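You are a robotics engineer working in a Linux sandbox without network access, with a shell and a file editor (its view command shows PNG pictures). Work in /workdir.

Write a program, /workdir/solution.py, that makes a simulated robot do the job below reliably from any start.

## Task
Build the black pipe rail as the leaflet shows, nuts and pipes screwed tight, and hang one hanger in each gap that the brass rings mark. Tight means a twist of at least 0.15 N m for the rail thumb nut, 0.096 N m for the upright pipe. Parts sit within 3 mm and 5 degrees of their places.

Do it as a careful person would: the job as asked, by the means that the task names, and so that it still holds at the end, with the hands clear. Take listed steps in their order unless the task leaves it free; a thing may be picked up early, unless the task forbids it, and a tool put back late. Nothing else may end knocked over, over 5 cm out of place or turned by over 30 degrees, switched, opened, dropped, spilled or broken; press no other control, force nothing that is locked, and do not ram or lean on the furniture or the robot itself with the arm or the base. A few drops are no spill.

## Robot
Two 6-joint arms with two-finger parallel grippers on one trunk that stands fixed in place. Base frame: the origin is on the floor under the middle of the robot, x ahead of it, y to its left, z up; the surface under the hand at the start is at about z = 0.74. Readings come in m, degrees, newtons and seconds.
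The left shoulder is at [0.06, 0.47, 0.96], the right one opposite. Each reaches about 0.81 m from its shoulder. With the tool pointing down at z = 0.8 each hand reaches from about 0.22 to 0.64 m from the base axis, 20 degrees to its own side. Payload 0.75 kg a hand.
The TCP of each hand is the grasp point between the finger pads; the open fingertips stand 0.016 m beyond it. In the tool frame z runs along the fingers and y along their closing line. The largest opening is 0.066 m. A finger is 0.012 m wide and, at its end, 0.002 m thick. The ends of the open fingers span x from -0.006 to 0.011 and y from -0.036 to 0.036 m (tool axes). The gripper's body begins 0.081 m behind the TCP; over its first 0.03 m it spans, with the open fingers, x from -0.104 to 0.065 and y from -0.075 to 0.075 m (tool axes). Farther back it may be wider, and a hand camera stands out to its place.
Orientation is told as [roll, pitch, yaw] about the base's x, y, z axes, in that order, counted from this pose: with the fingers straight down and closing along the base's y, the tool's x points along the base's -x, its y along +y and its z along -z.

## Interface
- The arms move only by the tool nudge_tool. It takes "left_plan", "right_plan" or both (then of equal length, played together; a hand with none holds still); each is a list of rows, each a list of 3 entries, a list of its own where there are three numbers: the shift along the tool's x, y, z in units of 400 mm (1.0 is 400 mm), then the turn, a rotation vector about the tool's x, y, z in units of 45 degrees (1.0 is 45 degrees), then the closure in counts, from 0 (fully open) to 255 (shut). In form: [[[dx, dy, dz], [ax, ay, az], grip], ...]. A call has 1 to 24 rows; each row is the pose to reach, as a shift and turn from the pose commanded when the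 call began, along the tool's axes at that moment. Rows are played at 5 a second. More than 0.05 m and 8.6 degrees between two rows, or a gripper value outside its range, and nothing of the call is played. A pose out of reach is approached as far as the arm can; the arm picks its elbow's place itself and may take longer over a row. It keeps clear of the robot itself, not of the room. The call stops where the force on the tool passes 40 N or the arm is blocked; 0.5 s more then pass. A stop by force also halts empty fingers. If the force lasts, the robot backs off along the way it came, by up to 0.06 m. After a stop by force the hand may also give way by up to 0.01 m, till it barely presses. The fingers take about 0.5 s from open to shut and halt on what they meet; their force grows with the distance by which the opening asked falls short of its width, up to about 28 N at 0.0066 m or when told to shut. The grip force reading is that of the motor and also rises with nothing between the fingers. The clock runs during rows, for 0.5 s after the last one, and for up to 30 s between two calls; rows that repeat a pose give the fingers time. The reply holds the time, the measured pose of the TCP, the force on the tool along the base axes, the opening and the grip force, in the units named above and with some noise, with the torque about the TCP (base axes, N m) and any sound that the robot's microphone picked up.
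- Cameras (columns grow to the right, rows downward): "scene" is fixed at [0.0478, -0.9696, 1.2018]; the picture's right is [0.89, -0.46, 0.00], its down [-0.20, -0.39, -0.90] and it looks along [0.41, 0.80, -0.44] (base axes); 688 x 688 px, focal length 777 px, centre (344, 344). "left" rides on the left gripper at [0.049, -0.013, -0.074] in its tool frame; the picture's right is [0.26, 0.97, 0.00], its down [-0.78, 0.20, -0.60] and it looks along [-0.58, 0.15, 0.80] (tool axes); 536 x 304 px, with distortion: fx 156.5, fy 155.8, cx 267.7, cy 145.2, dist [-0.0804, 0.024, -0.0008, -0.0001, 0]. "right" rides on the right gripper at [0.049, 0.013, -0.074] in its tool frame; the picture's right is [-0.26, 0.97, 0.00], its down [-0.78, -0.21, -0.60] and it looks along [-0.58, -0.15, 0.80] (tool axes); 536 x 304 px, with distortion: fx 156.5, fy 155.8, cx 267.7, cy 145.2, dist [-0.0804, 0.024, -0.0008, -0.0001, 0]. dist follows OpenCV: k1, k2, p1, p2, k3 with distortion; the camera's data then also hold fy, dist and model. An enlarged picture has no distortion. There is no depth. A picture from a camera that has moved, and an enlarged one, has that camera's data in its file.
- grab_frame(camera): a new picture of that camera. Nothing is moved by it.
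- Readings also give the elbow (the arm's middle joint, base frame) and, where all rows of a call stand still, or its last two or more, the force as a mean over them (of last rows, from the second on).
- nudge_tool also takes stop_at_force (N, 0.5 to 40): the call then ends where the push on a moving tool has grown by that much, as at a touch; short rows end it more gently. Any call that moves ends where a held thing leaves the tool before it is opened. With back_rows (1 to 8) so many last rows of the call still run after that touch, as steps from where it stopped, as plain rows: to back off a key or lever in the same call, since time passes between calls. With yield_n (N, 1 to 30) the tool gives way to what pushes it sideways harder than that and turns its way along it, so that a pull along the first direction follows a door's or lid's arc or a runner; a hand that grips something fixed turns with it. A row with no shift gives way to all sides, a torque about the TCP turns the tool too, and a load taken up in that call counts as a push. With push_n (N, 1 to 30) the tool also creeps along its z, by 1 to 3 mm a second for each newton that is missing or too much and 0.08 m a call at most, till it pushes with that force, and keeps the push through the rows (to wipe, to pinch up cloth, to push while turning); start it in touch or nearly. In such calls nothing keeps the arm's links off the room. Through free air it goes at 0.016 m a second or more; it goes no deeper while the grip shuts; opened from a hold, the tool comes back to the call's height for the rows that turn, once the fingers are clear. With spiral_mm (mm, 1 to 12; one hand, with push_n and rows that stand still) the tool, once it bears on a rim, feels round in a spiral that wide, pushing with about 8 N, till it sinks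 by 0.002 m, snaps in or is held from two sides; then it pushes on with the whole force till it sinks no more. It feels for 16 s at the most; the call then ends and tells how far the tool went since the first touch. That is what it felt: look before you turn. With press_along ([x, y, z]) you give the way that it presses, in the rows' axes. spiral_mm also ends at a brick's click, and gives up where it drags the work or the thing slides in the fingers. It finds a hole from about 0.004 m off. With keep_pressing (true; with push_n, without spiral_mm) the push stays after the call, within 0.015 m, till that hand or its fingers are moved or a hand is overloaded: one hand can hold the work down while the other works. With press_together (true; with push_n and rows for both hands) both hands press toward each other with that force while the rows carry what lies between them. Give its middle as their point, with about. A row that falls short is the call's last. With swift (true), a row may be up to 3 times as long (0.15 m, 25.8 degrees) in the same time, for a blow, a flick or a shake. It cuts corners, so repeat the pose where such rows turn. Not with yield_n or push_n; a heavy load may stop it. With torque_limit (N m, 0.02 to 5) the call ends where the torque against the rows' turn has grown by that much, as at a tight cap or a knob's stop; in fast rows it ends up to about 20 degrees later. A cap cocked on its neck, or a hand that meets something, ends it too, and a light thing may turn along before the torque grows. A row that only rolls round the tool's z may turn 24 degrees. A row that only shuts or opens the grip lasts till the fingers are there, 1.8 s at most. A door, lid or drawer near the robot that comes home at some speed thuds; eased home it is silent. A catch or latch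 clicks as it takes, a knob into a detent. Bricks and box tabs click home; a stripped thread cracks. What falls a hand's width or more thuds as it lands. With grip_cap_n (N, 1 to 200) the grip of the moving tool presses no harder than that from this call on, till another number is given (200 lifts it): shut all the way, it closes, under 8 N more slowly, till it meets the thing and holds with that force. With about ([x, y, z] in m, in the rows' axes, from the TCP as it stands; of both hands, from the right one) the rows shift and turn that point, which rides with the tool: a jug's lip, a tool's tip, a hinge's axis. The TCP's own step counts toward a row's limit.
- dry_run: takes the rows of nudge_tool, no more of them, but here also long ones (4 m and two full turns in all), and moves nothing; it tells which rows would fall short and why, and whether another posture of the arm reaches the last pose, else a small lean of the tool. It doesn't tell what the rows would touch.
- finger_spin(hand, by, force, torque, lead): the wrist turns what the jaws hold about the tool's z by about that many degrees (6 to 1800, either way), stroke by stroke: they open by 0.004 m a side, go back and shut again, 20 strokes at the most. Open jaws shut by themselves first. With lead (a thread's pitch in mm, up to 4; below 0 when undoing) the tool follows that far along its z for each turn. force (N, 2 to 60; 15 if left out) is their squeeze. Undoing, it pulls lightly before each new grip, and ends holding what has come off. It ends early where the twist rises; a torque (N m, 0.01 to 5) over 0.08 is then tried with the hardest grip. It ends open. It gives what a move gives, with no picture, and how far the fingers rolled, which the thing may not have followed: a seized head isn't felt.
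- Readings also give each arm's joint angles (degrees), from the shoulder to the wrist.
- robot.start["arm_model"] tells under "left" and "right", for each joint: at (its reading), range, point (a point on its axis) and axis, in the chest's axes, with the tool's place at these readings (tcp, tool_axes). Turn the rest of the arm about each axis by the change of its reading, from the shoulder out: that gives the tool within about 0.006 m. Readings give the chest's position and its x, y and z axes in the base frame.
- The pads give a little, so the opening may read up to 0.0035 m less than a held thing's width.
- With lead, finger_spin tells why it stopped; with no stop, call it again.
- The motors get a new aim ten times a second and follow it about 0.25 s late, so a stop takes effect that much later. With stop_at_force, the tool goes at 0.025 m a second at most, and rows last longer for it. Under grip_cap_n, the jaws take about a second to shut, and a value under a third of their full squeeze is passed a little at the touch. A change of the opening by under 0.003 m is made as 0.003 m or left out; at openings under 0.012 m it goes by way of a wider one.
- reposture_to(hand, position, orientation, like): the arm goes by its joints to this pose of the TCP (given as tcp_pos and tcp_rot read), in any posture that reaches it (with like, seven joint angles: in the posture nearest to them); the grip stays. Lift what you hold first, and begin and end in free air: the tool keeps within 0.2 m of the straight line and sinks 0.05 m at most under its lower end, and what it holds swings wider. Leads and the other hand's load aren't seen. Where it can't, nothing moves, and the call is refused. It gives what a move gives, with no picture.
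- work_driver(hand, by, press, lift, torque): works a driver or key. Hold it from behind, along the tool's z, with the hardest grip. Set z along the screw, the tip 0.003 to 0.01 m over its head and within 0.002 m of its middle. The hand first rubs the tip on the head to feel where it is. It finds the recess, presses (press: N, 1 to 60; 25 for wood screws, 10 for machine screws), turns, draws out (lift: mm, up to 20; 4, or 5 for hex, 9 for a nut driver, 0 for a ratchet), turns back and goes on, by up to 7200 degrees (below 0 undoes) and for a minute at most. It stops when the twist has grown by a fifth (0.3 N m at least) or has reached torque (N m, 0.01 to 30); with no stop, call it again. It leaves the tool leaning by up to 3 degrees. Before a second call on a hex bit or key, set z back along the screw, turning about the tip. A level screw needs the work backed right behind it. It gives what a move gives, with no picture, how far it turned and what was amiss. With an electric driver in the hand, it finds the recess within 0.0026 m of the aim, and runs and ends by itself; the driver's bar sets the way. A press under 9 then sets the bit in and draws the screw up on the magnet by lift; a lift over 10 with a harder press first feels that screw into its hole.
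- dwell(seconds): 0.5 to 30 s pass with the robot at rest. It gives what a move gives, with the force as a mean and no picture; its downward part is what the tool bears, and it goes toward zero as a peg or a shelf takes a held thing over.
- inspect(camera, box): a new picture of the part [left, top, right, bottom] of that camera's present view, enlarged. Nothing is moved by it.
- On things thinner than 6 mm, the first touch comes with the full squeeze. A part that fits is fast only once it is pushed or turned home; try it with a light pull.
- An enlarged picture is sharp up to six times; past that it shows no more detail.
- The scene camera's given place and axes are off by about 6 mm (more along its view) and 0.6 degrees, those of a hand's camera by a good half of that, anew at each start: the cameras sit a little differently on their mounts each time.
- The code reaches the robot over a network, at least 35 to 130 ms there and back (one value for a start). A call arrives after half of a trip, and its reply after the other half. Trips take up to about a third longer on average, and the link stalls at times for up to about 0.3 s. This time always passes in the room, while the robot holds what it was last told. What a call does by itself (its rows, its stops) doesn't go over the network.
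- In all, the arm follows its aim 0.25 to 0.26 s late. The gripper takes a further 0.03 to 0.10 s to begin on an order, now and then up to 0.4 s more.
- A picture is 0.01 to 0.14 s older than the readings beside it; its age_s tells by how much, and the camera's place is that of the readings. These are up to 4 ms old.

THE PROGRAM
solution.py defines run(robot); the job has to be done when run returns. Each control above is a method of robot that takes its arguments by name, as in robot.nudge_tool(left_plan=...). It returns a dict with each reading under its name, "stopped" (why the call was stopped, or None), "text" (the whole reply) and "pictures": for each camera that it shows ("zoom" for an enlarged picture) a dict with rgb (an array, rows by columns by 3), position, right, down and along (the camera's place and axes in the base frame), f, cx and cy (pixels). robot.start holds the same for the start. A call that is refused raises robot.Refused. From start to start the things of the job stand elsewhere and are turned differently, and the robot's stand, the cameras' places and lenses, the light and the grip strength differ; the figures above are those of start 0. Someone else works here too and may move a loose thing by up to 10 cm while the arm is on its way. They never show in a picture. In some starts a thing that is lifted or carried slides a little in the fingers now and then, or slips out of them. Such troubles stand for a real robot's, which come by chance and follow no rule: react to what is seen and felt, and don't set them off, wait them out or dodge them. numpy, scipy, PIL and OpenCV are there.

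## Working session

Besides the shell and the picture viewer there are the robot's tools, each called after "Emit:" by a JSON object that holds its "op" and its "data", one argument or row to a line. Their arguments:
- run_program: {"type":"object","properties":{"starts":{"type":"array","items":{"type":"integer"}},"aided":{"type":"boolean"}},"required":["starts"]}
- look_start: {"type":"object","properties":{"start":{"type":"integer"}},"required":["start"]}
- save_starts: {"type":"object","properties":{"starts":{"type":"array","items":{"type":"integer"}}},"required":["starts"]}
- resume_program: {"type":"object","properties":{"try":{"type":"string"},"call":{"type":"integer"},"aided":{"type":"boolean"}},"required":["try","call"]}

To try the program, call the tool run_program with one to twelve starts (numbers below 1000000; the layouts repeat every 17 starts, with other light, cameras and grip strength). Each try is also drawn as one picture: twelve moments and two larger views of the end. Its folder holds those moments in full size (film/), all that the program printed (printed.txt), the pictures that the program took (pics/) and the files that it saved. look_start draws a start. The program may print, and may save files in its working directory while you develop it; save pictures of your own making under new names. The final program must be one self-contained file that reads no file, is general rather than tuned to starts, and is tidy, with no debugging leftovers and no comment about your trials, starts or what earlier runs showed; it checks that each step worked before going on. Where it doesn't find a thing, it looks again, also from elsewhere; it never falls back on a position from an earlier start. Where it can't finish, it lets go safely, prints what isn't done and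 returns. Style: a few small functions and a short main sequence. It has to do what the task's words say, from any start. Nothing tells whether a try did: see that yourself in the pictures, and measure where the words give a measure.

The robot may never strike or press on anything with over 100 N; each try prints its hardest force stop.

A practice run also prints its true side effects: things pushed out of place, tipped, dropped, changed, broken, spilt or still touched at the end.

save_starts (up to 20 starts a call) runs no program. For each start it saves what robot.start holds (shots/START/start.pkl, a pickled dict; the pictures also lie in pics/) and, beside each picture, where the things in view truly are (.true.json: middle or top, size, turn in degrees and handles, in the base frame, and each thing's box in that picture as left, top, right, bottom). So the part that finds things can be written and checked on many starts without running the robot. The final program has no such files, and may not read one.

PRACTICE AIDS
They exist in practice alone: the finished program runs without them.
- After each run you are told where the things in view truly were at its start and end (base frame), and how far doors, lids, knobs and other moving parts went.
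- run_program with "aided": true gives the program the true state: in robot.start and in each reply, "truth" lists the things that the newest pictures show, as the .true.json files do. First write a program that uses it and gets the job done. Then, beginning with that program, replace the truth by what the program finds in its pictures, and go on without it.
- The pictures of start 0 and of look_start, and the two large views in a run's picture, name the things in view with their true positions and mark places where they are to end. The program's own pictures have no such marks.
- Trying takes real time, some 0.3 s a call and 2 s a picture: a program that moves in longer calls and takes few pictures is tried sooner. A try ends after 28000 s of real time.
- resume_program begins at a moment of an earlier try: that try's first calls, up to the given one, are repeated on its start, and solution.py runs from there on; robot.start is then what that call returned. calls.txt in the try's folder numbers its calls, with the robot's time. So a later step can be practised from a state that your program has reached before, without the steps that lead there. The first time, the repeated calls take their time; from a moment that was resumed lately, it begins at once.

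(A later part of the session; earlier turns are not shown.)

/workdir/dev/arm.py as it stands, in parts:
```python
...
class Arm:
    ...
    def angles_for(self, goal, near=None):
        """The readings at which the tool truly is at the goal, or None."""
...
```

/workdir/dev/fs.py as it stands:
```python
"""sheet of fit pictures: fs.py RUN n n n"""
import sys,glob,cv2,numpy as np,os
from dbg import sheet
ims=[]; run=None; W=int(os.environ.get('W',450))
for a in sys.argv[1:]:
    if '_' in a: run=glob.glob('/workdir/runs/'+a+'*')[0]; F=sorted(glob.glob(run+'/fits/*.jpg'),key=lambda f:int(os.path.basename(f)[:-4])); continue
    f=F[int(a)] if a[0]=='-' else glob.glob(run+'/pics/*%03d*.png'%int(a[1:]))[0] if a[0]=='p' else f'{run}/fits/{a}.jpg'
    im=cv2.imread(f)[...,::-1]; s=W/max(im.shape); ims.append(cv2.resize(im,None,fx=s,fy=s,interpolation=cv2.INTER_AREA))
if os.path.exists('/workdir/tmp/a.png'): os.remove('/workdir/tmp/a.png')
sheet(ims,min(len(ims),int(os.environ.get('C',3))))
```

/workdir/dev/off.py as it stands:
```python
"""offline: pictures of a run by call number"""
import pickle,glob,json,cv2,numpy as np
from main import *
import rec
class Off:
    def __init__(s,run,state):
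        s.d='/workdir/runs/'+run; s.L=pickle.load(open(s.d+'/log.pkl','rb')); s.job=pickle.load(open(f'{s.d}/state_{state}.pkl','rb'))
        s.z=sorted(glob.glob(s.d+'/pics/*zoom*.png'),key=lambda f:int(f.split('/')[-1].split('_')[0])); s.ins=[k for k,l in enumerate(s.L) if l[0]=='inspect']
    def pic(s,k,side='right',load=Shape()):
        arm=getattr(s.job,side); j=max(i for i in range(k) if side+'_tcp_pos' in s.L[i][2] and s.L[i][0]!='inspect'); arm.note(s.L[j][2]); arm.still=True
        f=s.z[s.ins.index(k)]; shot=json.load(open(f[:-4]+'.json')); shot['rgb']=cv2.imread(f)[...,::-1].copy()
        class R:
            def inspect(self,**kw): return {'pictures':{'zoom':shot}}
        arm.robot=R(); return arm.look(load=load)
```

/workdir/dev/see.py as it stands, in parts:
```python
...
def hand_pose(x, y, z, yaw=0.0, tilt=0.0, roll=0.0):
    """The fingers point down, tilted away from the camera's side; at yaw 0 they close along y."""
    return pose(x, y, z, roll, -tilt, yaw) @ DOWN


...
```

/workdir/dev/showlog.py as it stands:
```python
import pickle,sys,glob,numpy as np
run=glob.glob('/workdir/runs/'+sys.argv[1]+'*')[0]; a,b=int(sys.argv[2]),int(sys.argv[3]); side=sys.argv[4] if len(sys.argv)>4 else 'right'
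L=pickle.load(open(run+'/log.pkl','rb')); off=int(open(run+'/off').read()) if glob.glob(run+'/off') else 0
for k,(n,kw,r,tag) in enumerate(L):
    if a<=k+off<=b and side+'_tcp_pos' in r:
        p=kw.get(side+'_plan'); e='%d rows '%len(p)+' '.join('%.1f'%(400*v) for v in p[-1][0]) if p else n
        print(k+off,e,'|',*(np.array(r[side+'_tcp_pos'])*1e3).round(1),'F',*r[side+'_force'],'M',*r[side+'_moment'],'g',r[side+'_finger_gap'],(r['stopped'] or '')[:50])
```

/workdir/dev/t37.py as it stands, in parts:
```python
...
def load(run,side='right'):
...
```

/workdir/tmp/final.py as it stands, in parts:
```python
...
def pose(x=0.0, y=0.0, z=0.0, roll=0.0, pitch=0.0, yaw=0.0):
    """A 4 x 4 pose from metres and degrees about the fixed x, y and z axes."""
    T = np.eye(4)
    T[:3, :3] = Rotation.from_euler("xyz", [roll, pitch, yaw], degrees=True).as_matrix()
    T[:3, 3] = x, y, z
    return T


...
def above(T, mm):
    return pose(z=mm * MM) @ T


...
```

```bash
cd /workdir/runs/061_start216; grep -n -B14 -A22 "call 1232" out.txt | cut -c1-220; cd ../../dev; python showlog.py 061_start216 1222 1240 | cut -c1-220
```

```text
107-  regrip 0.76 [0.9 0.2 0.5][-0.1  2.8 -0.3] [0.28, 0.29, 0.15, 0.2]
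108-  regrip 0.73 [0.3 0.3 0.2][-0.   2.8 -0.5] [0.21, 0.33, 0.3, 0.21]
109-  regrip 0.72 [0.8 0.7 0.1][ 0.2  4.4 -0.6] [0.08, 0.22, 0.29, 0.34]
110-  post [ 0.5  5.3 -0.2 -0.1  0.  -1.1] 0.78
111-nut [-0.3 -0.7 -0.3 -0.4 -0.2 -0. ] 0.84 drift [ 0.5  2.4 -1.3]
112-== 06: call 1129 t=1475 cpu=138 06:18
113->> 7 a thumb nut
114-take nut [ 217.1 -283.5  762.1] [ 0.9 -2.  -0.1  0.5  0.4  0.3] 0.29 tilt 0 yaw -60
115-  lower 23.1 left 3.5 owed 1.9 dF 12.2 [0.7 3.5 0.6]
116-  lower 2.9 left 2.8 owed 3.3 dF 6.8 [2.1 2.8 0.7]
117-  inhand [ -1.2  -0.6  -4.2 -10.2   6.    2.6] 0.26 0.0227
118-  lower 8.7 left 3.2 owed 7.8 dF 6.9 [2.7 3.2 0.8]
119-survey b(423,-562) c(498,-493) c(472,-446) n(395,-214 -1.0) p(538,-397) p(539,-486)
120-take nut [ 394.  -214.6  782.4] [-0.4  1.1 -0.9  0.8  1.2  0.5] 0.49 tilt 35 yaw 105
121:TROUBLE call 1232 Trouble('the right hand does not reach [ 0.39 -0.22  0.79]') reaching < step < lower < reach_for < take < fetch < put < fit_part
122-TROUBLE call 1238 Trouble('the right hand does not reach [ 0.37 -0.23  1.05]') reaching < path_to < move < travel < withdraw < recover
123-  ! 1244 right SHORT: row 4 (row 4: the arm can't take that pose from this posture; short by 0.007 m and 1.0 degrees)
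124-survey b(423,-562) c(498,-493) c(472,-445) n(393,-211 -1.0) p(535,-395) p(540,-487)
125-TROUBLE call 1316 Trouble('the right hand does not reach [ 0.39 -0.21  0.97]') reaching < path_to < move < travel < reach_for < take < fetch < put < fit_part
126-survey b(423,-562) c(497,-493) c(473,-446) n(395,-208 -1.0) p(536,-398) p(540,-487)
127-take nut [ 394.4 -209.6  783.4] [-1.8 -0.3  0.  -0.6  1.4 -0.3] 0.24 tilt 35 yaw -15
128-  lower 22.4 left 0.3 owed 0.5 dF 3.8 [0.6 0.3 0.2]
129-  inhand [-3.9 -1.1  0.2 -3.2 12.   0.8] 0.42 0.0228
130-  lower 7.2 left 3.2 owed 6.1 dF 3.0 [1.7 3.2 0.6]
131-survey b(424,-562) c(498,-493) c(472,-445) n(395,-200 0.4) p(538,-397) p(539,-486)
132-take nut [ 395.5 -201.5  768.6] [-0.3 -0.2  0.8  0.5 -0.  -0.2] 0.73 tilt 35 yaw 0
133-  lower 22.6 left -0.2 owed -2.2 dF 0.9 [2.  0.2 0.8]
134-  inhand [-0.4 -0.2  0.9 -0.4 -0.2  0.3] 0.78 0.0224
135-  lower 6.2 left 4.2 owed 4.8 dF 12.2 [1.  4.2 0.4]
136-survey b(424,-562) c(497,-493) c(472,-445) n(390,-222) p(538,-397) p(539,-486)
137-take nut [ 391.2 -223.1  762.4] [ 0.9 -0.5  1.   0.3  0.6  0. ] 0.80 tilt 0 
138-  lower 15.4 left -0.1 owed -1.5 dF 0.5 [0.8 0.1 0.2]
139-  at [ 0.   0.4 17.8 -0.   0.1 -0.1]
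140-  lower 8.8 left -1.2 owed -0.6 dF 0.5 [0.2 1.2 0.1]
141-  inhand [-0.7 -0.4  0.2 -1.5  2.5 -0. ] 0.82 0.0229
142-  in [-0.6 -0.5  7.7 -1.4  2.4 -0.1]
143-  regrip 0.81 [0.7 0.9 0.2][-0.3 -0.4  5.5] free 0.04
1222 2 rows -0.0 0.0 0.0 | 387.2 -148.9 979.6 F -6.0 -6.3 -2.2 M 0.03 -0.08 0.06 g 0.0365 
1223 20 rows -3.4 -72.0 3.6 | 389.3 -214.6 969.4 F 5.8 4.4 0.1 M -0.15 0.02 0.13 g 0.0365 
1224 2 rows -5.2 4.5 -1.6 | 389.2 -221.8 969.2 F 6.6 4.0 0.2 M -0.04 0.1 0.07 g 0.0365 
1225 6 rows -84.2 7.4 124.4 | 393.5 -225.9 822.8 F -3.9 -4.2 3.0 M 0.06 0.02 -0.01 g 0.0365 
1226 dwell | 394.5 -226.3 822.7 F -3.7 -3.4 3.1 M 0.06 0.04 -0.01 g 0.0365 
1228 1 rows 14.5 -5.6 -6.2 | 396.2 -217.8 829.2 F 2.1 -0.9 -2.0 M 0.05 0.02 -0.01 g 0.0365 
1229 5 rows -38.4 9.2 23.3 | 393.1 -228.0 799.3 F -0.3 2.1 2.4 M -0.04 0.04 -0.03 g 0.0365 
1230 5 rows -0.2 0.9 -0.6 | 393.5 -228.1 798.9 F 1.0 0.4 2.9 M -0.08 0.1 -0.01 g 0.0365 
1231 5 rows 0.3 -1.1 -0.5 | 391.5 -227.3 799.7 F 1.0 0.2 3.6 M -0.06 0.1 -0.01 g 0.0365 
1232 1 rows -1.4 -2.1 3.3 | 390.6 -225.6 796.4 F -0.7 1.5 3.3 M -0.1 0.07 0.01 g 0.0365 
1233 nudge_tool | 390.3 -225.8 796.0 F 0.5 1.9 3.6 M -0.09 0.11 0.0 g 0.0365 
1234 nudge_tool | 390.0 -225.8 796.0 F -0.2 1.2 3.7 M -0.1 0.08 -0.03 g 0.0365 
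1235 nudge_tool | 389.9 -226.0 795.9 F 0.7 1.2 3.2 M -0.1 0.08 -0.03 g 0.0365 
1236 nudge_tool | 389.8 -226.1 795.7 F 0.7 0.5 3.2 M -0.08 0.08 0.06 g 0.0365 
1237 2 rows 6.6 -1.6 -2.5 | 389.0 -227.8 794.5 F -0.8 -2.1 -2.3 M 0.07 -0.03 -0.01 g 0.0475 
1238 4 rows -3.5 -1.7 -47.5 | 369.0 -243.5 832.2 F 6.1 2.7 -4.8 M 0.12 -0.03 0.07 g 0.0475 
1239 nudge_tool | 368.7 -243.6 832.1 F 5.9 2.1 -3.3 M 0.04 -0.06 0.07 g 0.0475 
1240 nudge_tool | 368.5 -243.7 832.0 F 5.1 1.8 -3.4 M 0.06 -0.03 0.06 g 0.0475 
```

```bash
cd /workdir/dev; python showlog.py 061_start216 2335 2383 left | cut -c1-200; python - <<'E'
import pickle
L=pickle.load(open('/workdir/runs/061_start216/log.pkl','rb'))
for k in list(range(1222,1246))+list(range(1310,1318)):
    print(k,L[k][0],L[k][2].get('right_joint angles'))
E
tail -12 ../runs/061_start216/fits.txt >/dev/null; grep -E "^23(6|7|8)" ../runs/061_start216/fits.txt
```

```text
2335 1 rows 0.5 -0.2 5.1 | 438.8 230.8 767.7 F -5.3 1.5 5.3 M -0.04 0.14 -0.11 g 0.028 
2336 1 rows -0.5 -0.1 6.1 | 440.0 228.5 766.0 F -6.2 3.9 6.8 M -0.02 0.14 -0.06 g 0.0278 
2337 1 rows 1.0 -0.1 3.3 | 440.8 227.2 765.5 F -6.8 4.4 10.6 M 0.17 0.13 0.03 g 0.0274 
2338 1 rows 1.8 0.3 2.0 | 441.1 226.7 765.5 F -7.5 5.3 9.7 M -0.05 -0.03 -0.06 g 0.0274 
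2339 1 rows 2.1 0.6 1.6 | 441.4 226.5 765.3 F -4.8 6.4 11.2 M 0.08 0.0 -0.01 g 0.0269 
2340 1 rows 2.6 0.5 7.3 | 441.7 225.8 765.2 F -6.7 10.1 16.7 M -0.02 0.05 -0.16 g 0.0266 
2341 1 rows 2.9 0.8 6.7 | 442.2 220.3 764.8 F -6.8 9.0 19.7 M -0.03 0.1 -0.06 g 0.0262 
2342 1 rows 3.7 3.7 2.1 | 442.2 220.2 764.7 F -5.3 10.6 21.5 M 0.08 0.17 -0.09 g 0.0259 
2343 1 rows 3.7 3.7 1.9 | 442.2 220.2 764.5 F 0.1 8.3 24.8 M -0.1 0.36 -0.1 g 0.0256 
2344 2 rows 0.0 0.0 -0.0 | 439.7 215.7 762.9 F -1.3 6.6 20.8 M -0.21 0.12 0.05 g 0.0164 
2345 5 rows -7.1 -49.7 -35.4 | 432.1 211.7 790.6 F 7.6 -1.2 -10.0 M 0.07 -0.18 0.15 g 0.0163 
2346 nudge_tool | 431.9 211.7 790.7 F 7.3 -0.8 -9.9 M 0.08 -0.23 0.12 g 0.0163 
2347 dwell | 431.8 211.7 790.8 F 7.0 0.0 -9.8 M 0.08 -0.21 0.11 g 0.0163 
2350 7 rows 14.7 -169.1 -112.3 | 425.0 205.1 989.5 F 1.2 0.3 -7.6 M -0.04 -0.24 0.05 g 0.0163 
2351 11 rows -28.4 -187.6 258.9 | 424.7 -115.4 985.9 F -9.0 13.0 -4.0 M 0.17 0.02 -0.15 g 0.0163 
2352 1 rows -7.1 19.0 7.2 | 426.8 -115.0 970.9 F 2.3 -4.2 1.9 M 0.15 0.08 -0.05 g 0.0163 
2353 dwell | 427.5 -114.5 970.0 F 2.1 -3.8 0.8 M 0.16 0.04 -0.07 g 0.0163 
2356 1 rows -8.0 -19.9 -19.5 | 435.1 -104.4 969.2 F 0.4 -2.7 -7.8 M 0.03 -0.08 0.12 g 0.0163 
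2357 5 rows 12.4 44.9 32.6 | 426.6 -110.5 946.3 F 1.9 -1.7 0.8 M 0.16 0.02 -0.07 g 0.0163 
2358 6 rows -8.1 -9.6 -8.7 | 435.3 -106.9 954.5 F 3.7 -4.3 0.0 M 0.16 0.08 -0.07 g 0.0163 
2359 5 rows 0.3 -1.6 -1.2 | 436.4 -107.6 960.8 F 2.0 -1.8 1.8 M 0.16 0.09 -0.08 g 0.0163 
2360 5 rows 0.5 1.0 0.1 | 434.1 -106.1 956.6 F -0.1 0.8 -1.4 M 0.0 -0.08 0.03 g 0.0163 
2361 5 rows -0.2 -0.9 -0.2 | 433.9 -106.0 959.0 F -0.7 1.9 -0.9 M 0.05 -0.1 0.03 g 0.0163 
2362 5 rows -0.3 -0.1 0.4 | 433.6 -107.4 960.0 F 1.6 -1.7 1.3 M 0.16 0.1 -0.05 g 0.0163 
2363 5 rows -0.6 0.5 0.2 | 435.5 -106.9 959.2 F -1.7 0.5 0.2 M 0.04 -0.09 0.08 g 0.0163 
2364 dwell | 434.8 -107.4 957.6 F -2.4 2.5 -1.2 M 0.03 -0.13 0.15 g 0.0163 
2367 1 rows 3.9 2.2 3.0 | 432.1 -109.2 957.0 F 1.0 -1.8 1.2 M 0.18 0.05 -0.12 g 0.0163 
2368 1 rows -3.6 3.5 0.7 | 432.8 -108.8 952.7 F 0.9 -2.1 1.0 M 0.17 0.08 -0.09 g 0.0163 
2369 1 rows -2.9 3.4 1.0 | 433.1 -107.5 949.5 F -1.0 1.4 -0.3 M 0.1 -0.21 0.03 g 0.0163 
2370 1 rows -2.3 2.7 2.0 | 431.8 -108.9 945.2 F -1.3 -0.4 0.1 M 0.07 0.01 0.01 g 0.0163 
2371 1 rows -3.9 3.2 1.0 | 435.3 -107.1 941.4 F -2.2 2.1 -0.9 M -0.04 -0.05 0.07 g 0.0163 
2372 1 rows 0.1 1.1 0.6 | 435.3 -107.0 938.5 F -3.9 4.1 0.1 M 0.04 -0.04 -0.02 g 0.0163 
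2373 dwell | 435.4 -106.9 938.2 F -4.0 3.7 -0.9 M 0.02 0.0 0.0 g 0.0163 
2376 2 rows 6.9 2.1 4.2 | 436.1 -107.0 937.0 F 0.3 -0.5 2.2 M 0.03 0.11 -0.05 g 0.0514 
2377 6 rows -2.4 -0.5 -58.2 | 422.5 -65.9 960.3 F 8.1 -11.2 -2.2 M -0.02 -0.02 0.17 g 0.0514 
2378 nudge_tool | 422.4 -65.6 960.1 F 7.6 -9.7 -2.9 M -0.05 -0.01 0.15 g 0.0514 
2379 dwell | 422.4 -65.4 960.2 F 7.4 -9.7 -2.3 M -0.04 -0.01 0.15 g 0.0514 
1222 nudge_tool [42.0, 22.9, 0.0, 73.9, 5.7, 86.5, 41.9]
1223 nudge_tool [34.7, -3.7, 0.0, 118.0, 11.4, 35.1, 153.1]
1224 nudge_tool [34.3, -5.7, 0.0, 121.7, 11.4, 30.0, 165.1]
1225 nudge_tool [34.1, 14.4, 0.0, 131.7, 102.3, 4.3, 73.2]
1226 dwell [34.1, 14.5, 0.0, 131.7, 103.7, 4.1, 72.3]
1227 inspect None
1228 nudge_tool [36.5, 14.1, 0.0, 130.6, 110.6, 1.0, 68.9]
1229 nudge_tool [35.3, 18.5, 0.0, 131.7, 160.2, 4.3, 17.7]
1230 nudge_tool [35.7, 18.7, 0.0, 132.4, 174.8, 6.0, 6.4]
1231 nudge_tool [35.9, 18.4, 0.0, 132.5, 175.0, 5.6, 5.6]
1232 nudge_tool [35.8, 19.1, 0.0, 132.7, 169.3, 7.2, 10.4]
1233 nudge_tool [35.8, 19.1, 0.0, 132.8, 169.3, 7.3, 10.4]
1234 nudge_tool [35.8, 19.1, 0.0, 132.8, 169.3, 7.3, 10.4]
1235 nudge_tool [35.8, 19.1, 0.0, 132.9, 169.3, 7.3, 10.4]
1236 nudge_tool [35.8, 19.1, 0.0, 132.9, 169.3, 7.3, 10.4]
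1237 nudge_tool [35.8, 19.1, 0.0, 132.7, 170.4, 6.3, 9.5]
1238 nudge_tool [35.5, 8.8, 0.0, 137.9, 136.0, 1.9, 44.1]
1239 nudge_tool [35.6, 8.8, 0.0, 137.9, 134.9, 1.9, 44.8]
1240 nudge_tool [35.6, 8.8, 0.0, 137.9, 134.9, 1.9, 44.8]
1241 nudge_tool [35.6, 8.8, 0.0, 138.0, 134.9, 1.9, 44.8]
1242 nudge_tool [35.6, 8.8, 0.0, 138.0, 134.9, 1.9, 44.8]
1243 nudge_tool [35.6, 8.8, 0.0, 138.0, 131.9, 1.8, 47.7]
1244 nudge_tool [33.9, -0.3, 0.0, 141.5, 49.0, 5.6, 129.9]
1245 nudge_tool [34.8, -20.4, 0.0, 119.9, 7.4, 45.9, 172.7]
1310 dwell [29.5, 9.2, 0.0, 94.0, 4.6, 80.9, 29.3]
1311 inspect None
1312 nudge_tool [42.4, 23.1, 0.0, 73.6, 5.1, 87.0, 42.3]
1313 dwell [42.4, 23.2, 0.0, 73.4, 5.1, 87.1, 42.3]
1314 inspect None
1315 dry_run None
1316 nudge_tool [42.4, 23.4, 0.0, 73.1, 5.2, 87.3, 42.3]
1317 nudge_tool [42.4, 23.4, 0.0, 73.1, 5.2, 87.3, 42.3]
2365 432 [ 416.7 -120.2  922.9] 0.65
2366 432 [ 416.7 -120.2  922.9] 0.65
2374 432 [ 417.5 -119.6  903.5] 0.68
2375 432 [ 417.5 -119.6  903.5] 0.68
2380 1744 [ 417.2 -119.5  761.6] 0.70
2381 1744 [ 417.2 -119.5  761.6] 0.70
2382 432 [ 413.1 -116.4  904.8] 0.08
2383 432 [ 413.1 -116.4  904.8] 0.08
```

```bash
cd /workdir/dev; W=420 C=4 python fs.py 061_start216 2348 2349 2365 2366 2374 2375 2380 2381 2382 2383; ls ../runs/061_start216/film; grep -E "^23(0|1|2|3)" ../runs/061_start216/fits.txt
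```

```text
00_0s.png
01_72s.png
02_162s.png
03_248s.png
04_506s.png
05_789s.png
06_1082s.png
07_1483s.png
08_2022s.png
09_2360s.png
10_2759s.png
11_3131s.png
231 136 [ 277.6 -292.5  740.3] 0.83
2318 1744 [ 417.1 -119.5  761.5] 0.66
2319 1744 [ 417.1 -119.5  761.5] 0.66
2320 432 [ 419.6 -121.6  903.4] 0.05
2321 432 [ 419.6 -121.6  903.4] 0.05
2325 432 [418.3 216.9 729.6] 0.59
2330 432 [418.7 217.4 729.4] 0.58
```

View /workdir/tmp/a.png

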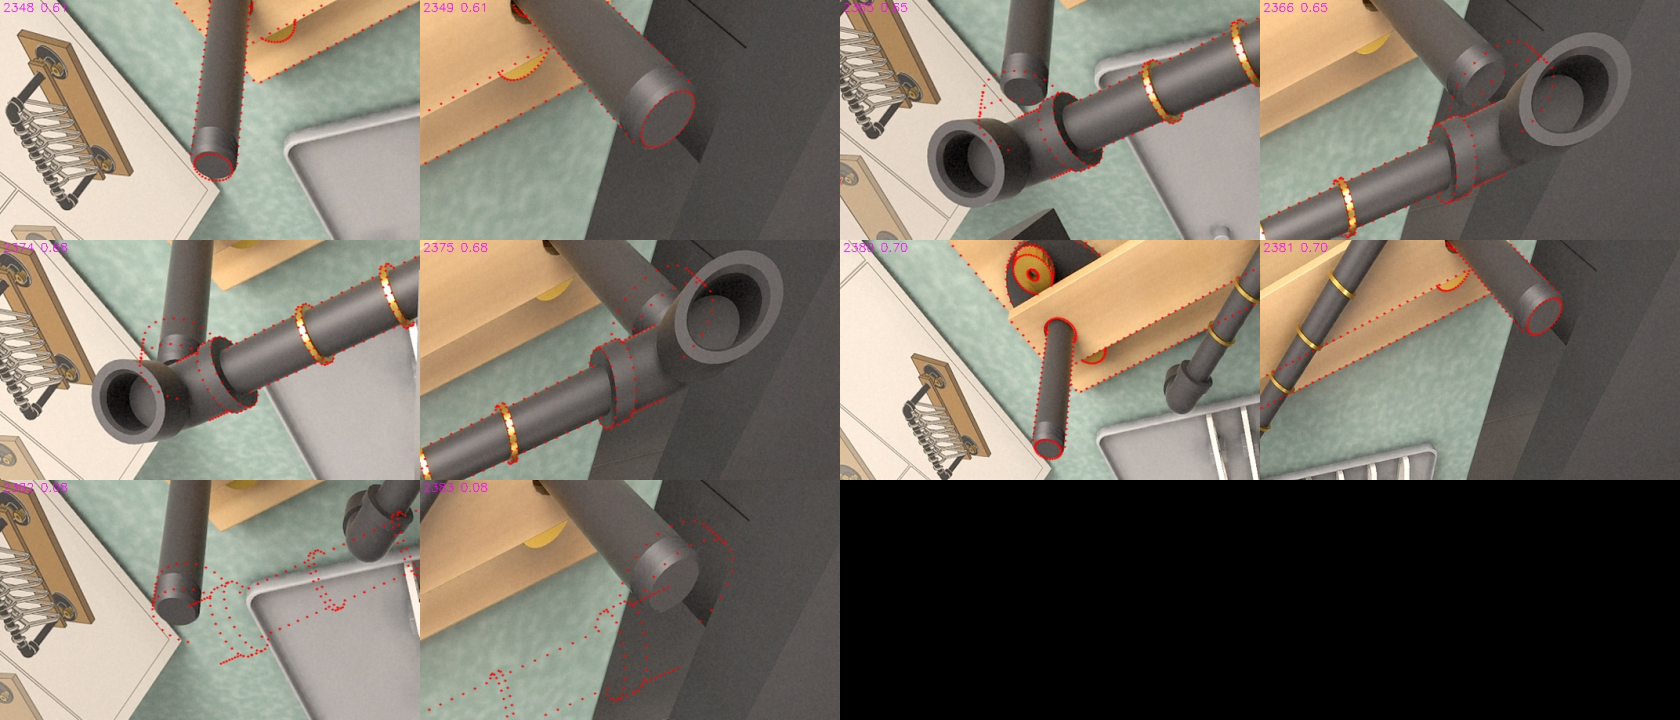

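```bash
cd /workdir/dev; grep -E "^2(28|29)" ../runs/061_start216/fits.txt; W=800 C=2 python fs.py 061_start216 2325 2330 $(grep -E "^2(28|29)[0-9] 432" ../runs/061_start216/fits.txt | cut -d' ' -f1); python showlog.py 061_start216 2290 2303 left
```

```text
2280 1744 [ 417.1 -133.3  766. ] 0.68
2284 1744 [ 419.2 -131.9  764.9] 0.70
2289 432 [418.8 264.9 743.7] 0.75
2294 432 [419.  264.7 743.9] 0.63
2290 2 rows 0.0 0.0 0.0 | 378.2 218.6 1020.1 F 3.6 -4.4 0.8 M -0.06 -0.09 0.05 g 0.028 
2291 18 rows 82.8 63.8 27.4 | 437.5 307.1 999.5 F 9.3 -0.5 -0.6 M 0.05 -0.02 -0.17 g 0.028 
2292 7 rows -10.9 166.7 120.0 | 438.4 308.4 801.3 F -5.3 1.9 3.7 M -0.05 0.17 -0.04 g 0.028 
2293 dwell | 438.9 308.3 801.0 F -6.9 0.9 4.5 M -0.02 0.15 -0.04 g 0.028 
2295 2 rows 0.1 -0.6 13.4 | 437.8 295.3 794.2 F -5.2 0.6 4.1 M -0.04 0.14 -0.11 g 0.028 
2296 1 rows -0.2 0.7 6.6 | 438.4 290.9 789.5 F -5.7 1.5 3.2 M -0.08 0.15 -0.1 g 0.028 
2297 1 rows 0.5 -0.6 7.3 | 437.6 284.8 786.3 F -6.5 0.9 4.6 M -0.08 0.19 -0.08 g 0.028 
2298 1 rows -0.4 0.3 6.5 | 439.3 279.4 781.1 F -5.8 1.4 4.8 M 0.0 0.09 0.04 g 0.028 
2299 1 rows 1.3 -0.7 5.0 | 438.8 275.4 779.7 F -4.9 0.7 4.2 M -0.07 -0.04 -0.23 g 0.028 
2300 1 rows 0.8 0.5 6.9 | 437.5 269.5 774.8 F -4.4 1.4 4.9 M -0.07 0.09 -0.11 g 0.028 
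2301 2 rows -0.0 0.0 -0.0 | 438.2 269.0 774.6 F -3.4 1.5 5.8 M 0.12 0.16 -0.01 g 0.0163 
2302 5 rows 3.7 -38.2 -27.2 | 437.3 268.8 814.5 F -0.4 0.3 1.1 M 0.12 0.02 0.1 g 0.0 stopped in row 5 (left hand): the held thing left 
2303 2 rows -2.8 -5.1 -3.0 | 436.9 268.8 814.5 F -2.7 0.6 -4.0 M 0.01 -0.09 0.03 g 0.01 
```

View /workdir/tmp/a.png

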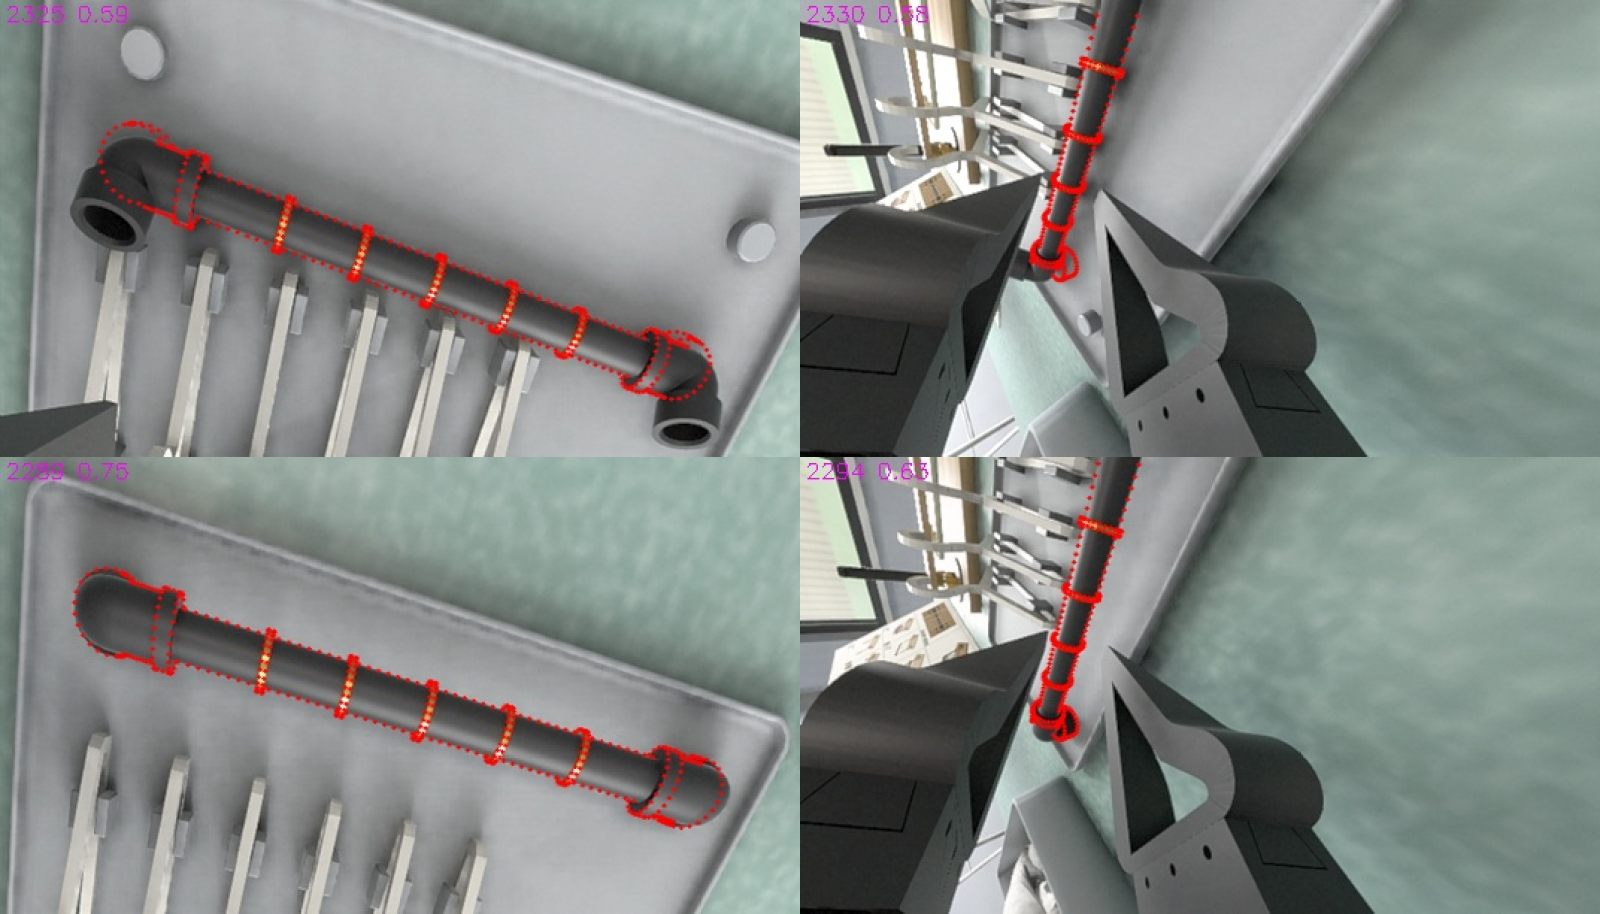

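```bash
cd /workdir/runs; for d in 04[0-9]_* 05[0-9]_* 06*_*; do [ -f $d/out.txt ] || continue; awk -v d=$d '/^>> [0-9]+ /{s=$2" "$3" "$4" "$5; n++} /held thing left the tool/ && /^  !|!/{ if ($0 !~ /TROUBLE/) r=r" ["s"]"} END{if(n>8) print d, n, r}' $d/out.txt; done | cut -c1-200
```

```text
041_start144 13  [7 a thumb nut]
042_start149 23 
042_start151 23  [1 sliding the base]
042_start153 23  [5 a thumb nut]
042_start154 9  [1 sliding the base] [1 sliding the base] [1 sliding the base] [1 sliding the base] [1 sliding the base] [1 sliding the base] [8 a pipe ]
049_start167 11  [1 sliding the base]
053_start155 13  [12 the brace ]
053_start156 16 
053_start157 23 
053_start158 23 
053_start161 23 
053_start162 23 
053_start163 23  [12 the brace ]
053_start166 23  [7 a thumb nut] [7 a thumb nut]
053_start169 23 
054_start170 23 
054_start173 23 
054_start176 10  [9 a pipe ]
054_start177 23 
054_start180 23 
054_start181 17 
054_start182 23  [6 a thumb nut]
054_start184 23 
054_start188 23 
061_start174 23 
061_start175 23 
061_start181 10  [9 a pipe ]
061_start215 17 
061_start216 16  [4 a thumb nut] [6 a thumb nut] [15 the top rail]
061_start217 23 
061_start218 23  [1 sliding the base]
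061_start219 23 
061_start220 23 
061_start221 23 
061_start222 23 
061_start223 23 
```

```bash
cd /workdir/runs; grep -B12 -A12 "call 1330" 061_start181/out.txt | cut -c1-200; grep -A8 "call 1601" 061_start181/out.txt | cut -c1-200; grep -B6 -A3 "call 1917" 061_start215/out.txt | cut -c1-200
```

```text
  regrip 0.84 [0.7 0.3 0.1][ 0.2 -0.6  3. ] free 0.09
  regrip 0.73 [0.6 0.8 0.1][ 0.7 -0.7  2.6] free 0.11
  regrip 0.68 [0.7 1.  0.3][ 1.1 -0.4  2. ]   ! 1279 row 19 T
[0.19, 0.23, 0.31, 0.36, 0.16, 0.19]
  regrip 0.72 [0.7 0.1 0.2][-0.2 -2.6  1.7] [0.25, 0.27, 0.33, 0.32]
  post [ 0.2 -2.1  0.7 -0.1 -0.  -0.3] 0.76
pipe [-0.7 -0.9  0.7 -0.1  0.2  0. ] 0.68 drift [-1.3 -4.6 -0.7]
== 08: call 1306 t=1801 cpu=132 06:23
>> 9 a pipe
take pipe [ 486.8 -455.7  746.8] [ 0.5  2.   2.5  0.6 -0.2  0. ] 0.65 tilt 0 
  lower 32.5 left -0.3 owed 0.3 dF -0.2 [0.6 0.3 0.3]
  ! 1330 row 14 (right hand): the held thing left the tool
TROUBLE call 1330 Trouble('stopped in row 14 (right hand): the held thing left the tool') play < follow < move < travel < carry < enter < put < fit_part
survey b(365,-524) c(267,-282) c(418,-427)
survey b(365,-524) c(267,-282) c(418,-427) p(476,97 -0.0)
TROUBLE call 1601 Trouble('the right hand does not reach [0.52 0.03 0.8 ]') reaching < clears_body < best_of < reach_for < take < fetch < put < fit_part
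survey b(365,-524) c(267,-282) c(418,-427)
survey b(365,-524) c(267,-282) c(418,-427)
survey b(365,-524) c(267,-282) c(418,-427) p(476,98 -0.0)
TROUBLE call 2068 Trouble('the right hand does not reach [0.52 0.03 0.8 ]') reaching < clears_body < best_of < reach_for < take < fetch < put < fit_part
survey b(366,-523) c(267,-282) c(418,-427) p(476,98 -0.0)
TROUBLE call 2148 Trouble('the right hand does not reach [0.52 0.03 0.8 ]') reaching < clears_body < best_of < reach_for < take < fetch < put < fit_part
FAILED 9 a pipe
TROUBLE call 1601 Trouble('the right hand does not reach [0.52 0.03 0.8 ]') reaching < clears_body < best_of < reach_for < take < fetch < put < fit_part
survey b(365,-524) c(267,-282) c(418,-427)
survey b(365,-524) c(267,-282) c(418,-427)
survey b(365,-524) c(267,-282) c(418,-427) p(476,98 -0.0)
TROUBLE call 2068 Trouble('the right hand does not reach [0.52 0.03 0.8 ]') reaching < clears_body < best_of < reach_for < take < fetch < put < fit_part
survey b(366,-523) c(267,-282) c(418,-427) p(476,98 -0.0)
TROUBLE call 2148 Trouble('the right hand does not reach [0.52 0.03 0.8 ]') reaching < clears_body < best_of < reach_for < take < fetch < put < fit_part
FAILED 9 a pipe
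  watched [ 0.1 -0.   0.3  0.4  0.2 -0.2] 0.78 at [  0.6  -0.2 142.7   0.1   0.   -0.2]
  watch [-0.   0.2 -0.3 -0.  -0.   0.1] 0.60
rail sits [ 0.2 -0.2 -0.3 -0.1 -0.1 -0.3] 0.77
== 15: call 1912 t=2532 cpu=153 06:36
>> 16 a hanger
row [377.8 195.3 745. ] 0.86 [0.3  0.7  0.76 0.75 0.71 0.85]
TROUBLE call 1917 Trouble('the left hand does not reach [0.24 0.2  0.8 ]') reaching < clears_body < hanger_grip < fetch_hanger < hang
  watch [ 0.3 -0.  -0.4  0.   0.  -0.2] 0.70
hung [-8.1 -6.   0.7 -1.3 -1.6  1.6] 0.19
row [378.  193.9 745.1] 0.85 [0.32 0.71 0.8  0.75 0.72 0.85]
```

```bash
cd /workdir/dev; cat > /tmp/h1.py <<'E'
from off import *
o=Off('061_start215','15'); a=o.job.left
print(a.limits, a.errors[:6].round(1))
T=pose(.378-0,.1953,.745,yaw=90)
import re
print([l for l in open('/workdir/runs/061_start215/fits.txt') if l.split()[0] in('1917','1916','1915')])
for x in (.2425,.26,.28):
  T=pose(x,.1953,.745,yaw=90)
  for lean in 0,6,12,18:
    for tilt in 54,48,42,36:
        tips = hand_pose(-1 * MM, 0, 45 * MM, 180, tilt)
        hand, twist = tips @ pose(-3 * MM, 0, -16 * MM), tips @ pose(roll=lean) @ inv(tips)
        tool = pose(-5 * MM) @ T @ twist @ hand
        out=[]
        for mm in(-3,40):
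            for yw in (0,-4):
                q=a.angles_for(above(tool,mm)@pose(yaw=yw)); out.append('-' if q is None else str(q.round().astype(int)) if yw==0 else 'ok')
        print(x,lean,tilt,out)
E
PYTHONPATH=. python /tmp/h1.py; grep -h "  grip" ../runs/05*/out.txt ../runs/06*/out.txt | sort | uniq -c; for r in ../runs/0[56]*; do n=${r##*start}; l=$((n%17)); grep -q "^== 16" $r/out.txt 2>/dev/null && echo -n "$l "; done
```

```text
4 5 8 9 10 13 16 0 3 7 10 12 14 1 4 5 13 14 15 16 0 1 2 Traceback (most recent call last):
  File "/tmp/h1.py", line 1, in <module>
    from off import *
  File "/workdir/dev/off.py", line 2, in <module>
    import pickle,glob,json,cv2,numpy as np
ModuleNotFoundError: No module named 'cv2'
```

```bash
cd /workdir/dev; echo $PYTHONPATH; PYTHONPATH=.:$PYTHONPATH python /tmp/h1.py
```

```text
[[-175.  175.]
 [-104.   70.]
 [   2.  178.]
 [-175.  175.]
 [-105.  126.]
 [-175.  175.]] [-0.8 -0.2  0.1  4.   0.1  0.3]
['1917 548 [377.8 195.3 745. ] 0.86\n']
0.2425 0 54 ['[  31   23  151  112   51 -173]', 'ok', '[  31   10  151  102   47 -159]', 'ok']
0.2425 0 48 ['[  34   18  150  109   42 -165]', 'ok', '[  34    7  150   96   39 -148]', 'ok']
0.2425 0 42 ['[  38   15  148  103   34 -155]', 'ok', '[  38    4  148   86   32 -134]', 'ok']
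0.2425 0 36 ['[  41   12  146   92   27 -141]', 'ok', '[  41    2  145   71   27 -117]', 'ok']
0.2425 6 54 ['[  28   24  147   99   51 -164]', 'ok', '[  28   13  147   91   50 -151]', 'ok']
0.2425 6 48 ['[  31   20  146   95   44 -155]', 'ok', '[  31    9  146   84   43 -140]', 'ok']
0.2425 6 42 ['[  35   16  144   88   38 -144]', 'ok', '[  35    6  144   75   38 -127]', 'ok']
0.2425 6 36 ['[  38   14  142   78   32 -130]', 'ok', '[  38    5  141   63   35 -112]', 'ok']
0.2425 12 54 ['[  26   25  142   88   53 -156]', 'ok', '[  26   15  143   81   54 -145]', 'ok']
0.2425 12 48 ['[  29   22  141   83   47 -147]', 'ok', '[  29   12  142   75   49 -134]', 'ok']
0.2425 12 42 ['[  32   19  140   77   42 -136]', 'ok', '[  32    9  140   67   45 -122]', 'ok']
0.2425 12 36 ['[  36   17  138   68   38 -123]', 'ok', '[  36    8  137   57   42 -109]', 'ok']
0.2425 18 54 ['[  25   27  138   78   57 -149]', 'ok', '[  25   18  138   73   58 -139]', 'ok']
0.2425 18 48 ['[  28   24  137   74   52 -140]', 'ok', '[  28   15  137   68   54 -130]', 'ok']
0.2425 18 42 ['[  31   22  136   68   48 -130]', 'ok', '[  31   13  135   61   51 -119]', 'ok']
0.2425 18 36 ['[  34   20  134   60   45 -118]', 'ok', '[  34   11  133   53   49 -108]', 'ok']
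0.26 0 54 ['[  29   23  148  107   50 -170]', 'ok', '[  29   12  148   98   47 -156]', 'ok']
0.26 0 48 ['[  32   19  147  104   42 -162]', 'ok', '[  32    8  147   92   40 -146]', 'ok']
0.26 0 42 ['[  35   16  145   98   34 -152]', 'ok', '[  35    6  145   82   33 -133]', 'ok']
0.26 0 36 ['[  39   13  143   87   28 -137]', 'ok', '[  39    4  142   68   29 -116]', 'ok']
0.26 6 54 ['[  26   24  143   95   51 -161]', 'ok', '[  26   14  144   87   50 -149]', 'ok']
0.26 6 48 ['[  29   21  143   91   44 -152]', 'ok', '[  29   11  143   81   44 -138]', 'ok']
0.26 6 42 ['[  33   18  141   84   38 -141]', 'ok', '[  33    8  141   72   40 -126]', 'ok']
0.26 6 36 ['[  36   16  139   73   33 -127]', 'ok', '[  36    7  138   60   37 -111]', 'ok']
0.26 12 54 ['[  25   26  139   85   54 -153]', 'ok', '[  25   17  140   78   54 -143]', 'ok']
0.26 12 48 ['[  28   23  138   80   48 -144]', 'ok', '[  28   14  138   72   50 -132]', 'ok']
0.26 12 42 ['[  31   20  137   73   43 -133]', 'ok', '[  31   11  137   64   46 -121]', 'ok']
0.26 12 36 ['[  34   18  135   64   40 -121]', 'ok', '[  34   10  134   55   44 -109]', 'ok']
0.26 18 54 ['[  24   28  134   76   57 -147]', 'ok', '[  24   19  135   71   59 -138]', 'ok']
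0.26 18 48 ['[  26   25  133   71   53 -138]', 'ok', '[  26   17  134   65   55 -128]', 'ok']
0.26 18 42 ['[  29   23  132   65   49 -128]', 'ok', '[  29   15  132   59   52 -118]', 'ok']
0.26 18 36 ['[  32   21  131   58   46 -116]', 'ok', '[  32   13  130   51   51 -107]', 'ok']
0.28 0 54 ['[  26   24  144  103   49 -166]', 'ok', '[  26   14  145   94   47 -153]', 'ok']
0.28 0 48 ['[  29   20  143   99   42 -158]', 'ok', '[  29   10  143   88   41 -143]', 'ok']
0.28 0 42 ['[  33   17  142   92   35 -148]', 'ok', '[  33    8  141   78   35 -131]', 'ok']
0.28 0 36 ['[  36   15  140   81   29 -134]', 'ok', '[  36    6  139   65   31 -115]', 'ok']
0.28 6 54 ['[  24   26  140   91   51 -158]', 'ok', '[  24   16  140   84   51 -146]', 'ok']
0.28 6 48 ['[  27   22  139   86   45 -149]', 'ok', '[  27   13  139   77   46 -136]', 'ok']
0.28 6 42 ['[  30   19  137   79   39 -138]', 'ok', '[  30   10  137   69   41 -124]', 'ok']
0.28 6 36 ['[  33   17  136   69   35 -125]', 'ok', '[  33    9  135   58   38 -111]', 'ok']
0.28 12 54 ['[  23   27  135   81   54 -150]', 'ok', '[  23   18  136   75   55 -140]', 'ok']
0.28 12 48 ['[  26   24  134   76   49 -141]', 'ok', '[  26   16  135   69   51 -131]', 'ok']
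0.28 12 42 ['[  29   22  133   69   45 -131]', 'ok', '[  29   13  133   62   48 -120]', 'ok']
0.28 12 36 ['[  32   20  131   61   41 -119]', 'ok', '[  32   12  131   53   46 -108]', 'ok']
0.28 18 54 ['[  22   30  130   73   58 -144]', 'ok', '[  22   21  131   68   60 -135]', 'ok']
0.28 18 48 ['[  25   27  130   68   54 -135]', 'ok', '[  25   19  130   63   57 -126]', 'ok']
0.28 18 42 ['[  27   25  128   62   51 -125]', 'ok', '[  27   17  128   57   54 -116]', 'ok']
0.28 18 36 ['[  30   23  127   55   48 -115]', 'ok', '[  30   16  126   49   53 -106]', 'ok']
```

```bash
cd /workdir/runs; for d in 042_* 05[34]_* 06*_*; do [ -f $d/out.txt ] || continue; sed -n '/^>> 16/,$p' $d/out.txt | grep "watched" | python -c "
import sys,re
import numpy as np
r=[[float(x) for x in re.findall(r'-?\d+\.?\d*',l.split(']')[0])] for l in sys.stdin]
if r:
    r=np.array(r); big=r[(abs(r[:,:3]).max(1)>6)|(abs(r[:,3:]).max(1)>6)]
    print('$d',len(r),big.tolist()[:5])
"; done | cut -c1-250
```

```text
Traceback (most recent call last):
  File "<string>", line 6, in <module>
    r=np.array(r); big=r[(abs(r[:,:3]).max(1)>6)|(abs(r[:,3:]).max(1)>6)]
ValueError: setting an array element with a sequence. The requested array has an inhomogeneous shape after 1 dimensions. The detected shape was (18,) + inhomogeneous part.
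Traceback (most recent call last):
  File "<string>", line 6, in <module>
    r=np.array(r); big=r[(abs(r[:,:3]).max(1)>6)|(abs(r[:,3:]).max(1)>6)]
ValueError: setting an array element with a sequence. The requested array has an inhomogeneous shape after 1 dimensions. The detected shape was (18,) + inhomogeneous part.
Traceback (most recent call last):
  File "<string>", line 6, in <module>
    r=np.array(r); big=r[(abs(r[:,:3]).max(1)>6)|(abs(r[:,3:]).max(1)>6)]
ValueError: setting an array element with a sequence. The requested array has an inhomogeneous shape after 1 dimensions. The detected shape was (18,) + inhomogeneous part.
Traceback (most recent call last):
  File "<string>", line 6, in <module>
    r=np.array(r); big=r[(abs(r[:,:3]).max(1)>6)|(abs(r[:,3:]).max(1)>6)]
ValueError: setting an array element with a sequence. The requested array has an inhomogeneous shape after 1 dimensions. The detected shape was (18,) + inhomogeneous part.
Traceback (most recent call last):
  File "<string>", line 6, in <module>
    r=np.array(r); big=r[(abs(r[:,:3]).max(1)>6)|(abs(r[:,3:]).max(1)>6)]
ValueError: setting an array element with a sequence. The requested array has an inhomogeneous shape after 1 dimensions. The detected shape was (18,) + inhomogeneous part.
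Traceback (most recent call last):
  File "<string>", line 6, in <module>
    r=np.array(r); big=r[(abs(r[:,:3]).max(1)>6)|(abs(r[:,3:]).max(1)>6)]
ValueError: setting an array element with a sequence. The requested array has an inhomogeneous shape after 1 dimensions. The detected shape was (18,) + inhomogeneous part.
Traceback (most recent call last):
  File "<string>", line 6, in <module>
    r=np.array(r); big=r[(abs(r[:,:3]).max(1)>6)|(abs(r[:,3:]).max(1)>6)]
ValueError: setting an array element with a sequence. The requested array has an inhomogeneous shape after 1 dimensions. The detected shape was (18,) + inhomogeneous part.
Traceback (most recent call last):
  File "<string>", line 6, in <module>
    r=np.array(r); big=r[(abs(r[:,:3]).max(1)>6)|(abs(r[:,3:]).max(1)>6)]
ValueError: setting an array element with a sequence. The requested array has an inhomogeneous shape after 1 dimensions. The detected shape was (18,) + inhomogeneous part.
Traceback (most recent call last):
  File "<string>", line 6, in <module>
    r=np.array(r); big=r[(abs(r[:,:3]).max(1)>6)|(abs(r[:,3:]).max(1)>6)]
ValueError: setting an array element with a sequence. The requested array has an inhomogeneous shape after 1 dimensions. The detected shape was (18,) + inhomogeneous part.
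Traceback (most recent call last):
  File "<string>", line 6, in <module>
    r=np.array(r); big=r[(abs(r[:,:3]).max(1)>6)|(abs(r[:,3:]).max(1)>6)]
ValueError: setting an array element with a sequence. The requested array has an inhomogeneous shape after 1 dimensions. The detected shape was (18,) + inhomogeneous part.
Traceback (most recent call last):
  File "<string>", line 6, in <module>
    r=np.array(r); big=r[(abs(r[:,:3]).max(1)>6)|(abs(r[:,3:]).max(1)>6)]
ValueError: setting an array element with a sequence. The requested array has an inhomogeneous shape after 1 dimensions. The detected shape was (18,) + inhomogeneous part.
Traceback (most recent call last):
  File "<string>", line 6, in <module>
    r=np.array(r); big=r[(abs(r[:,:3]).max(1)>6)|(abs(r[:,3:]).max(1)>6)]
ValueError: setting an array element with a sequence. The requested array has an inhomogeneous shape after 1 dimensions. The detected shape was (18,) + inhomogeneous part.
Traceback (most recent call last):
  File "<string>", line 6, in <module>
    r=np.array(r); big=r[(abs(r[:,:3]).max(1)>6)|(abs(r[:,3:]).max(1)>6)]
ValueError: setting an array element with a sequence. The requested array has an inhomogeneous shape after 1 dimensions. The detected shape was (18,) + inhomogeneous part.
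Traceback (most recent call last):
  File "<string>", line 6, in <module>
    r=np.array(r); big=r[(abs(r[:,:3]).max(1)>6)|(abs(r[:,3:]).max(1)>6)]
ValueError: setting an array element with a sequence. The requested array has an inhomogeneous shape after 1 dimensions. The detected shape was (18,) + inhomogeneous part.
Traceback (most recent call last):
  File "<string>", line 6, in <module>
    r=np.array(r); big=r[(abs(r[:,:3]).max(1)>6)|(abs(r[:,3:]).max(1)>6)]
ValueError: setting an array element with a sequence. The requested array has an inhomogeneous shape after 1 dimensions. The detected shape was (18,) + inhomogeneous part.
Traceback (most recent call last):
  File "<string>", line 6, in <module>
    r=np.array(r); big=r[(abs(r[:,:3]).max(1)>6)|(abs(r[:,3:]).max(1)>6)]
ValueError: setting an array element with a sequence. The requested array has an inhomogeneous shape after 1 dimensions. The detected shape was (21,) + inhomogeneous part.
Traceback (most recent call last):
  File "<string>", line 6, in <module>
    r=np.array(r); big=r[(abs(r[:,:3]).max(1)>6)|(abs(r[:,3:]).max(1)>6)]
ValueError: setting an array element with a sequence. The requested array has an inhomogeneous shape after 1 dimensions. The detected shape was (18,) + inhomogeneous part.
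Traceback (most recent call last):
  File "<string>", line 6, in <module>
    r=np.array(r); big=r[(abs(r[:,:3]).max(1)>6)|(abs(r[:,3:]).max(1)>6)]
ValueError: setting an array element with a sequence. The requested array has an inhomogeneous shape after 1 dimensions. The detected shape was (18,) + inhomogeneous part.
Traceback (most recent call last):
  File "<string>", line 6, in <module>
    r=np.array(r); big=r[(abs(r[:,:3]).max(1)>6)|(abs(r[:,3:]).max(1)>6)]
ValueError: setting an array element with a sequence. The requested array has an inhomogeneous shape after 1 dimensions. The detected shape was (18,) + inhomogeneous part.
Traceback (most recent call last):
  File "<string>", line 6, in <module>
    r=np.array(r); big=r[(abs(r[:,:3]).max(1)>6)|(abs(r[:,3:]).max(1)>6)]
ValueError: setting an array element with a sequence. The requested array has an inhomogeneous shape after 1 dimensions. The detected shape was (21,) + inhomogeneous part.
Traceback (most recent call last):
  File "<string>", line 6, in <module>
    r=np.array(r); big=r[(abs(r[:,:3]).max(1)>6)|(abs(r[:,3:]).max(1)>6)]
ValueError: setting an array element with a sequence. The requested array has an inhomogeneous shape after 1 dimensions. The detected shape was (18,) + inhomogeneous part.
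Traceback (most recent call last):
  File "<string>", line 6, in <module>
    r=np.array(r); big=r[(abs(r[:,:3]).max(1)>6)|(abs(r[:,3:]).max(1)>6)]
ValueError: setting an array element with a sequence. The requested array has an inhomogeneous shape after 1 dimensions. The detected shape was (18,) + inhomogeneous part.
Traceback (most recent call last):
  File "<string>", line 6, in <module>
    r=np.array(r); big=r[(abs(r[:,:3]).max(1)>6)|(abs(r[:,3:]).max(1)>6)]
ValueError: setting an array element with a sequence. The requested array has an inhomogeneous shape after 1 dimensions. The detected shape was (18,) + inhomogeneous part.
Traceback (most recent call last):
  File "<string>", line 6, in <module>
    r=np.array(r); big=r[(abs(r[:,:3]).max(1)>6)|(abs(r[:,3:]).max(1)>6)]
ValueError: setting an array element with a sequence. The requested array has an inhomogeneous shape after 1 dimensions. The detected shape was (18,) + inhomogeneous part.
Traceback (most recent call last):
  File "<string>", line 6, in <module>
    r=np.array(r); big=r[(abs(r[:,:3]).max(1)>6)|(abs(r[:,3:]).max(1)>6)]
ValueError: setting an array element with a sequence. The requested array has an inhomogeneous shape after 1 dimensions. The detected shape was (18,) + inhomogeneous part.
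Traceback (most recent call last):
  File "<string>", line 6, in <module>
    r=np.array(r); big=r[(abs(r[:,:3]).max(1)>6)|(abs(r[:,3:]).max(1)>6)]
ValueError: setting an array element with a sequence. The requested array has an inhomogeneous shape after 1 dimensions. The detected shape was (18,) + inhomogeneous part.
```

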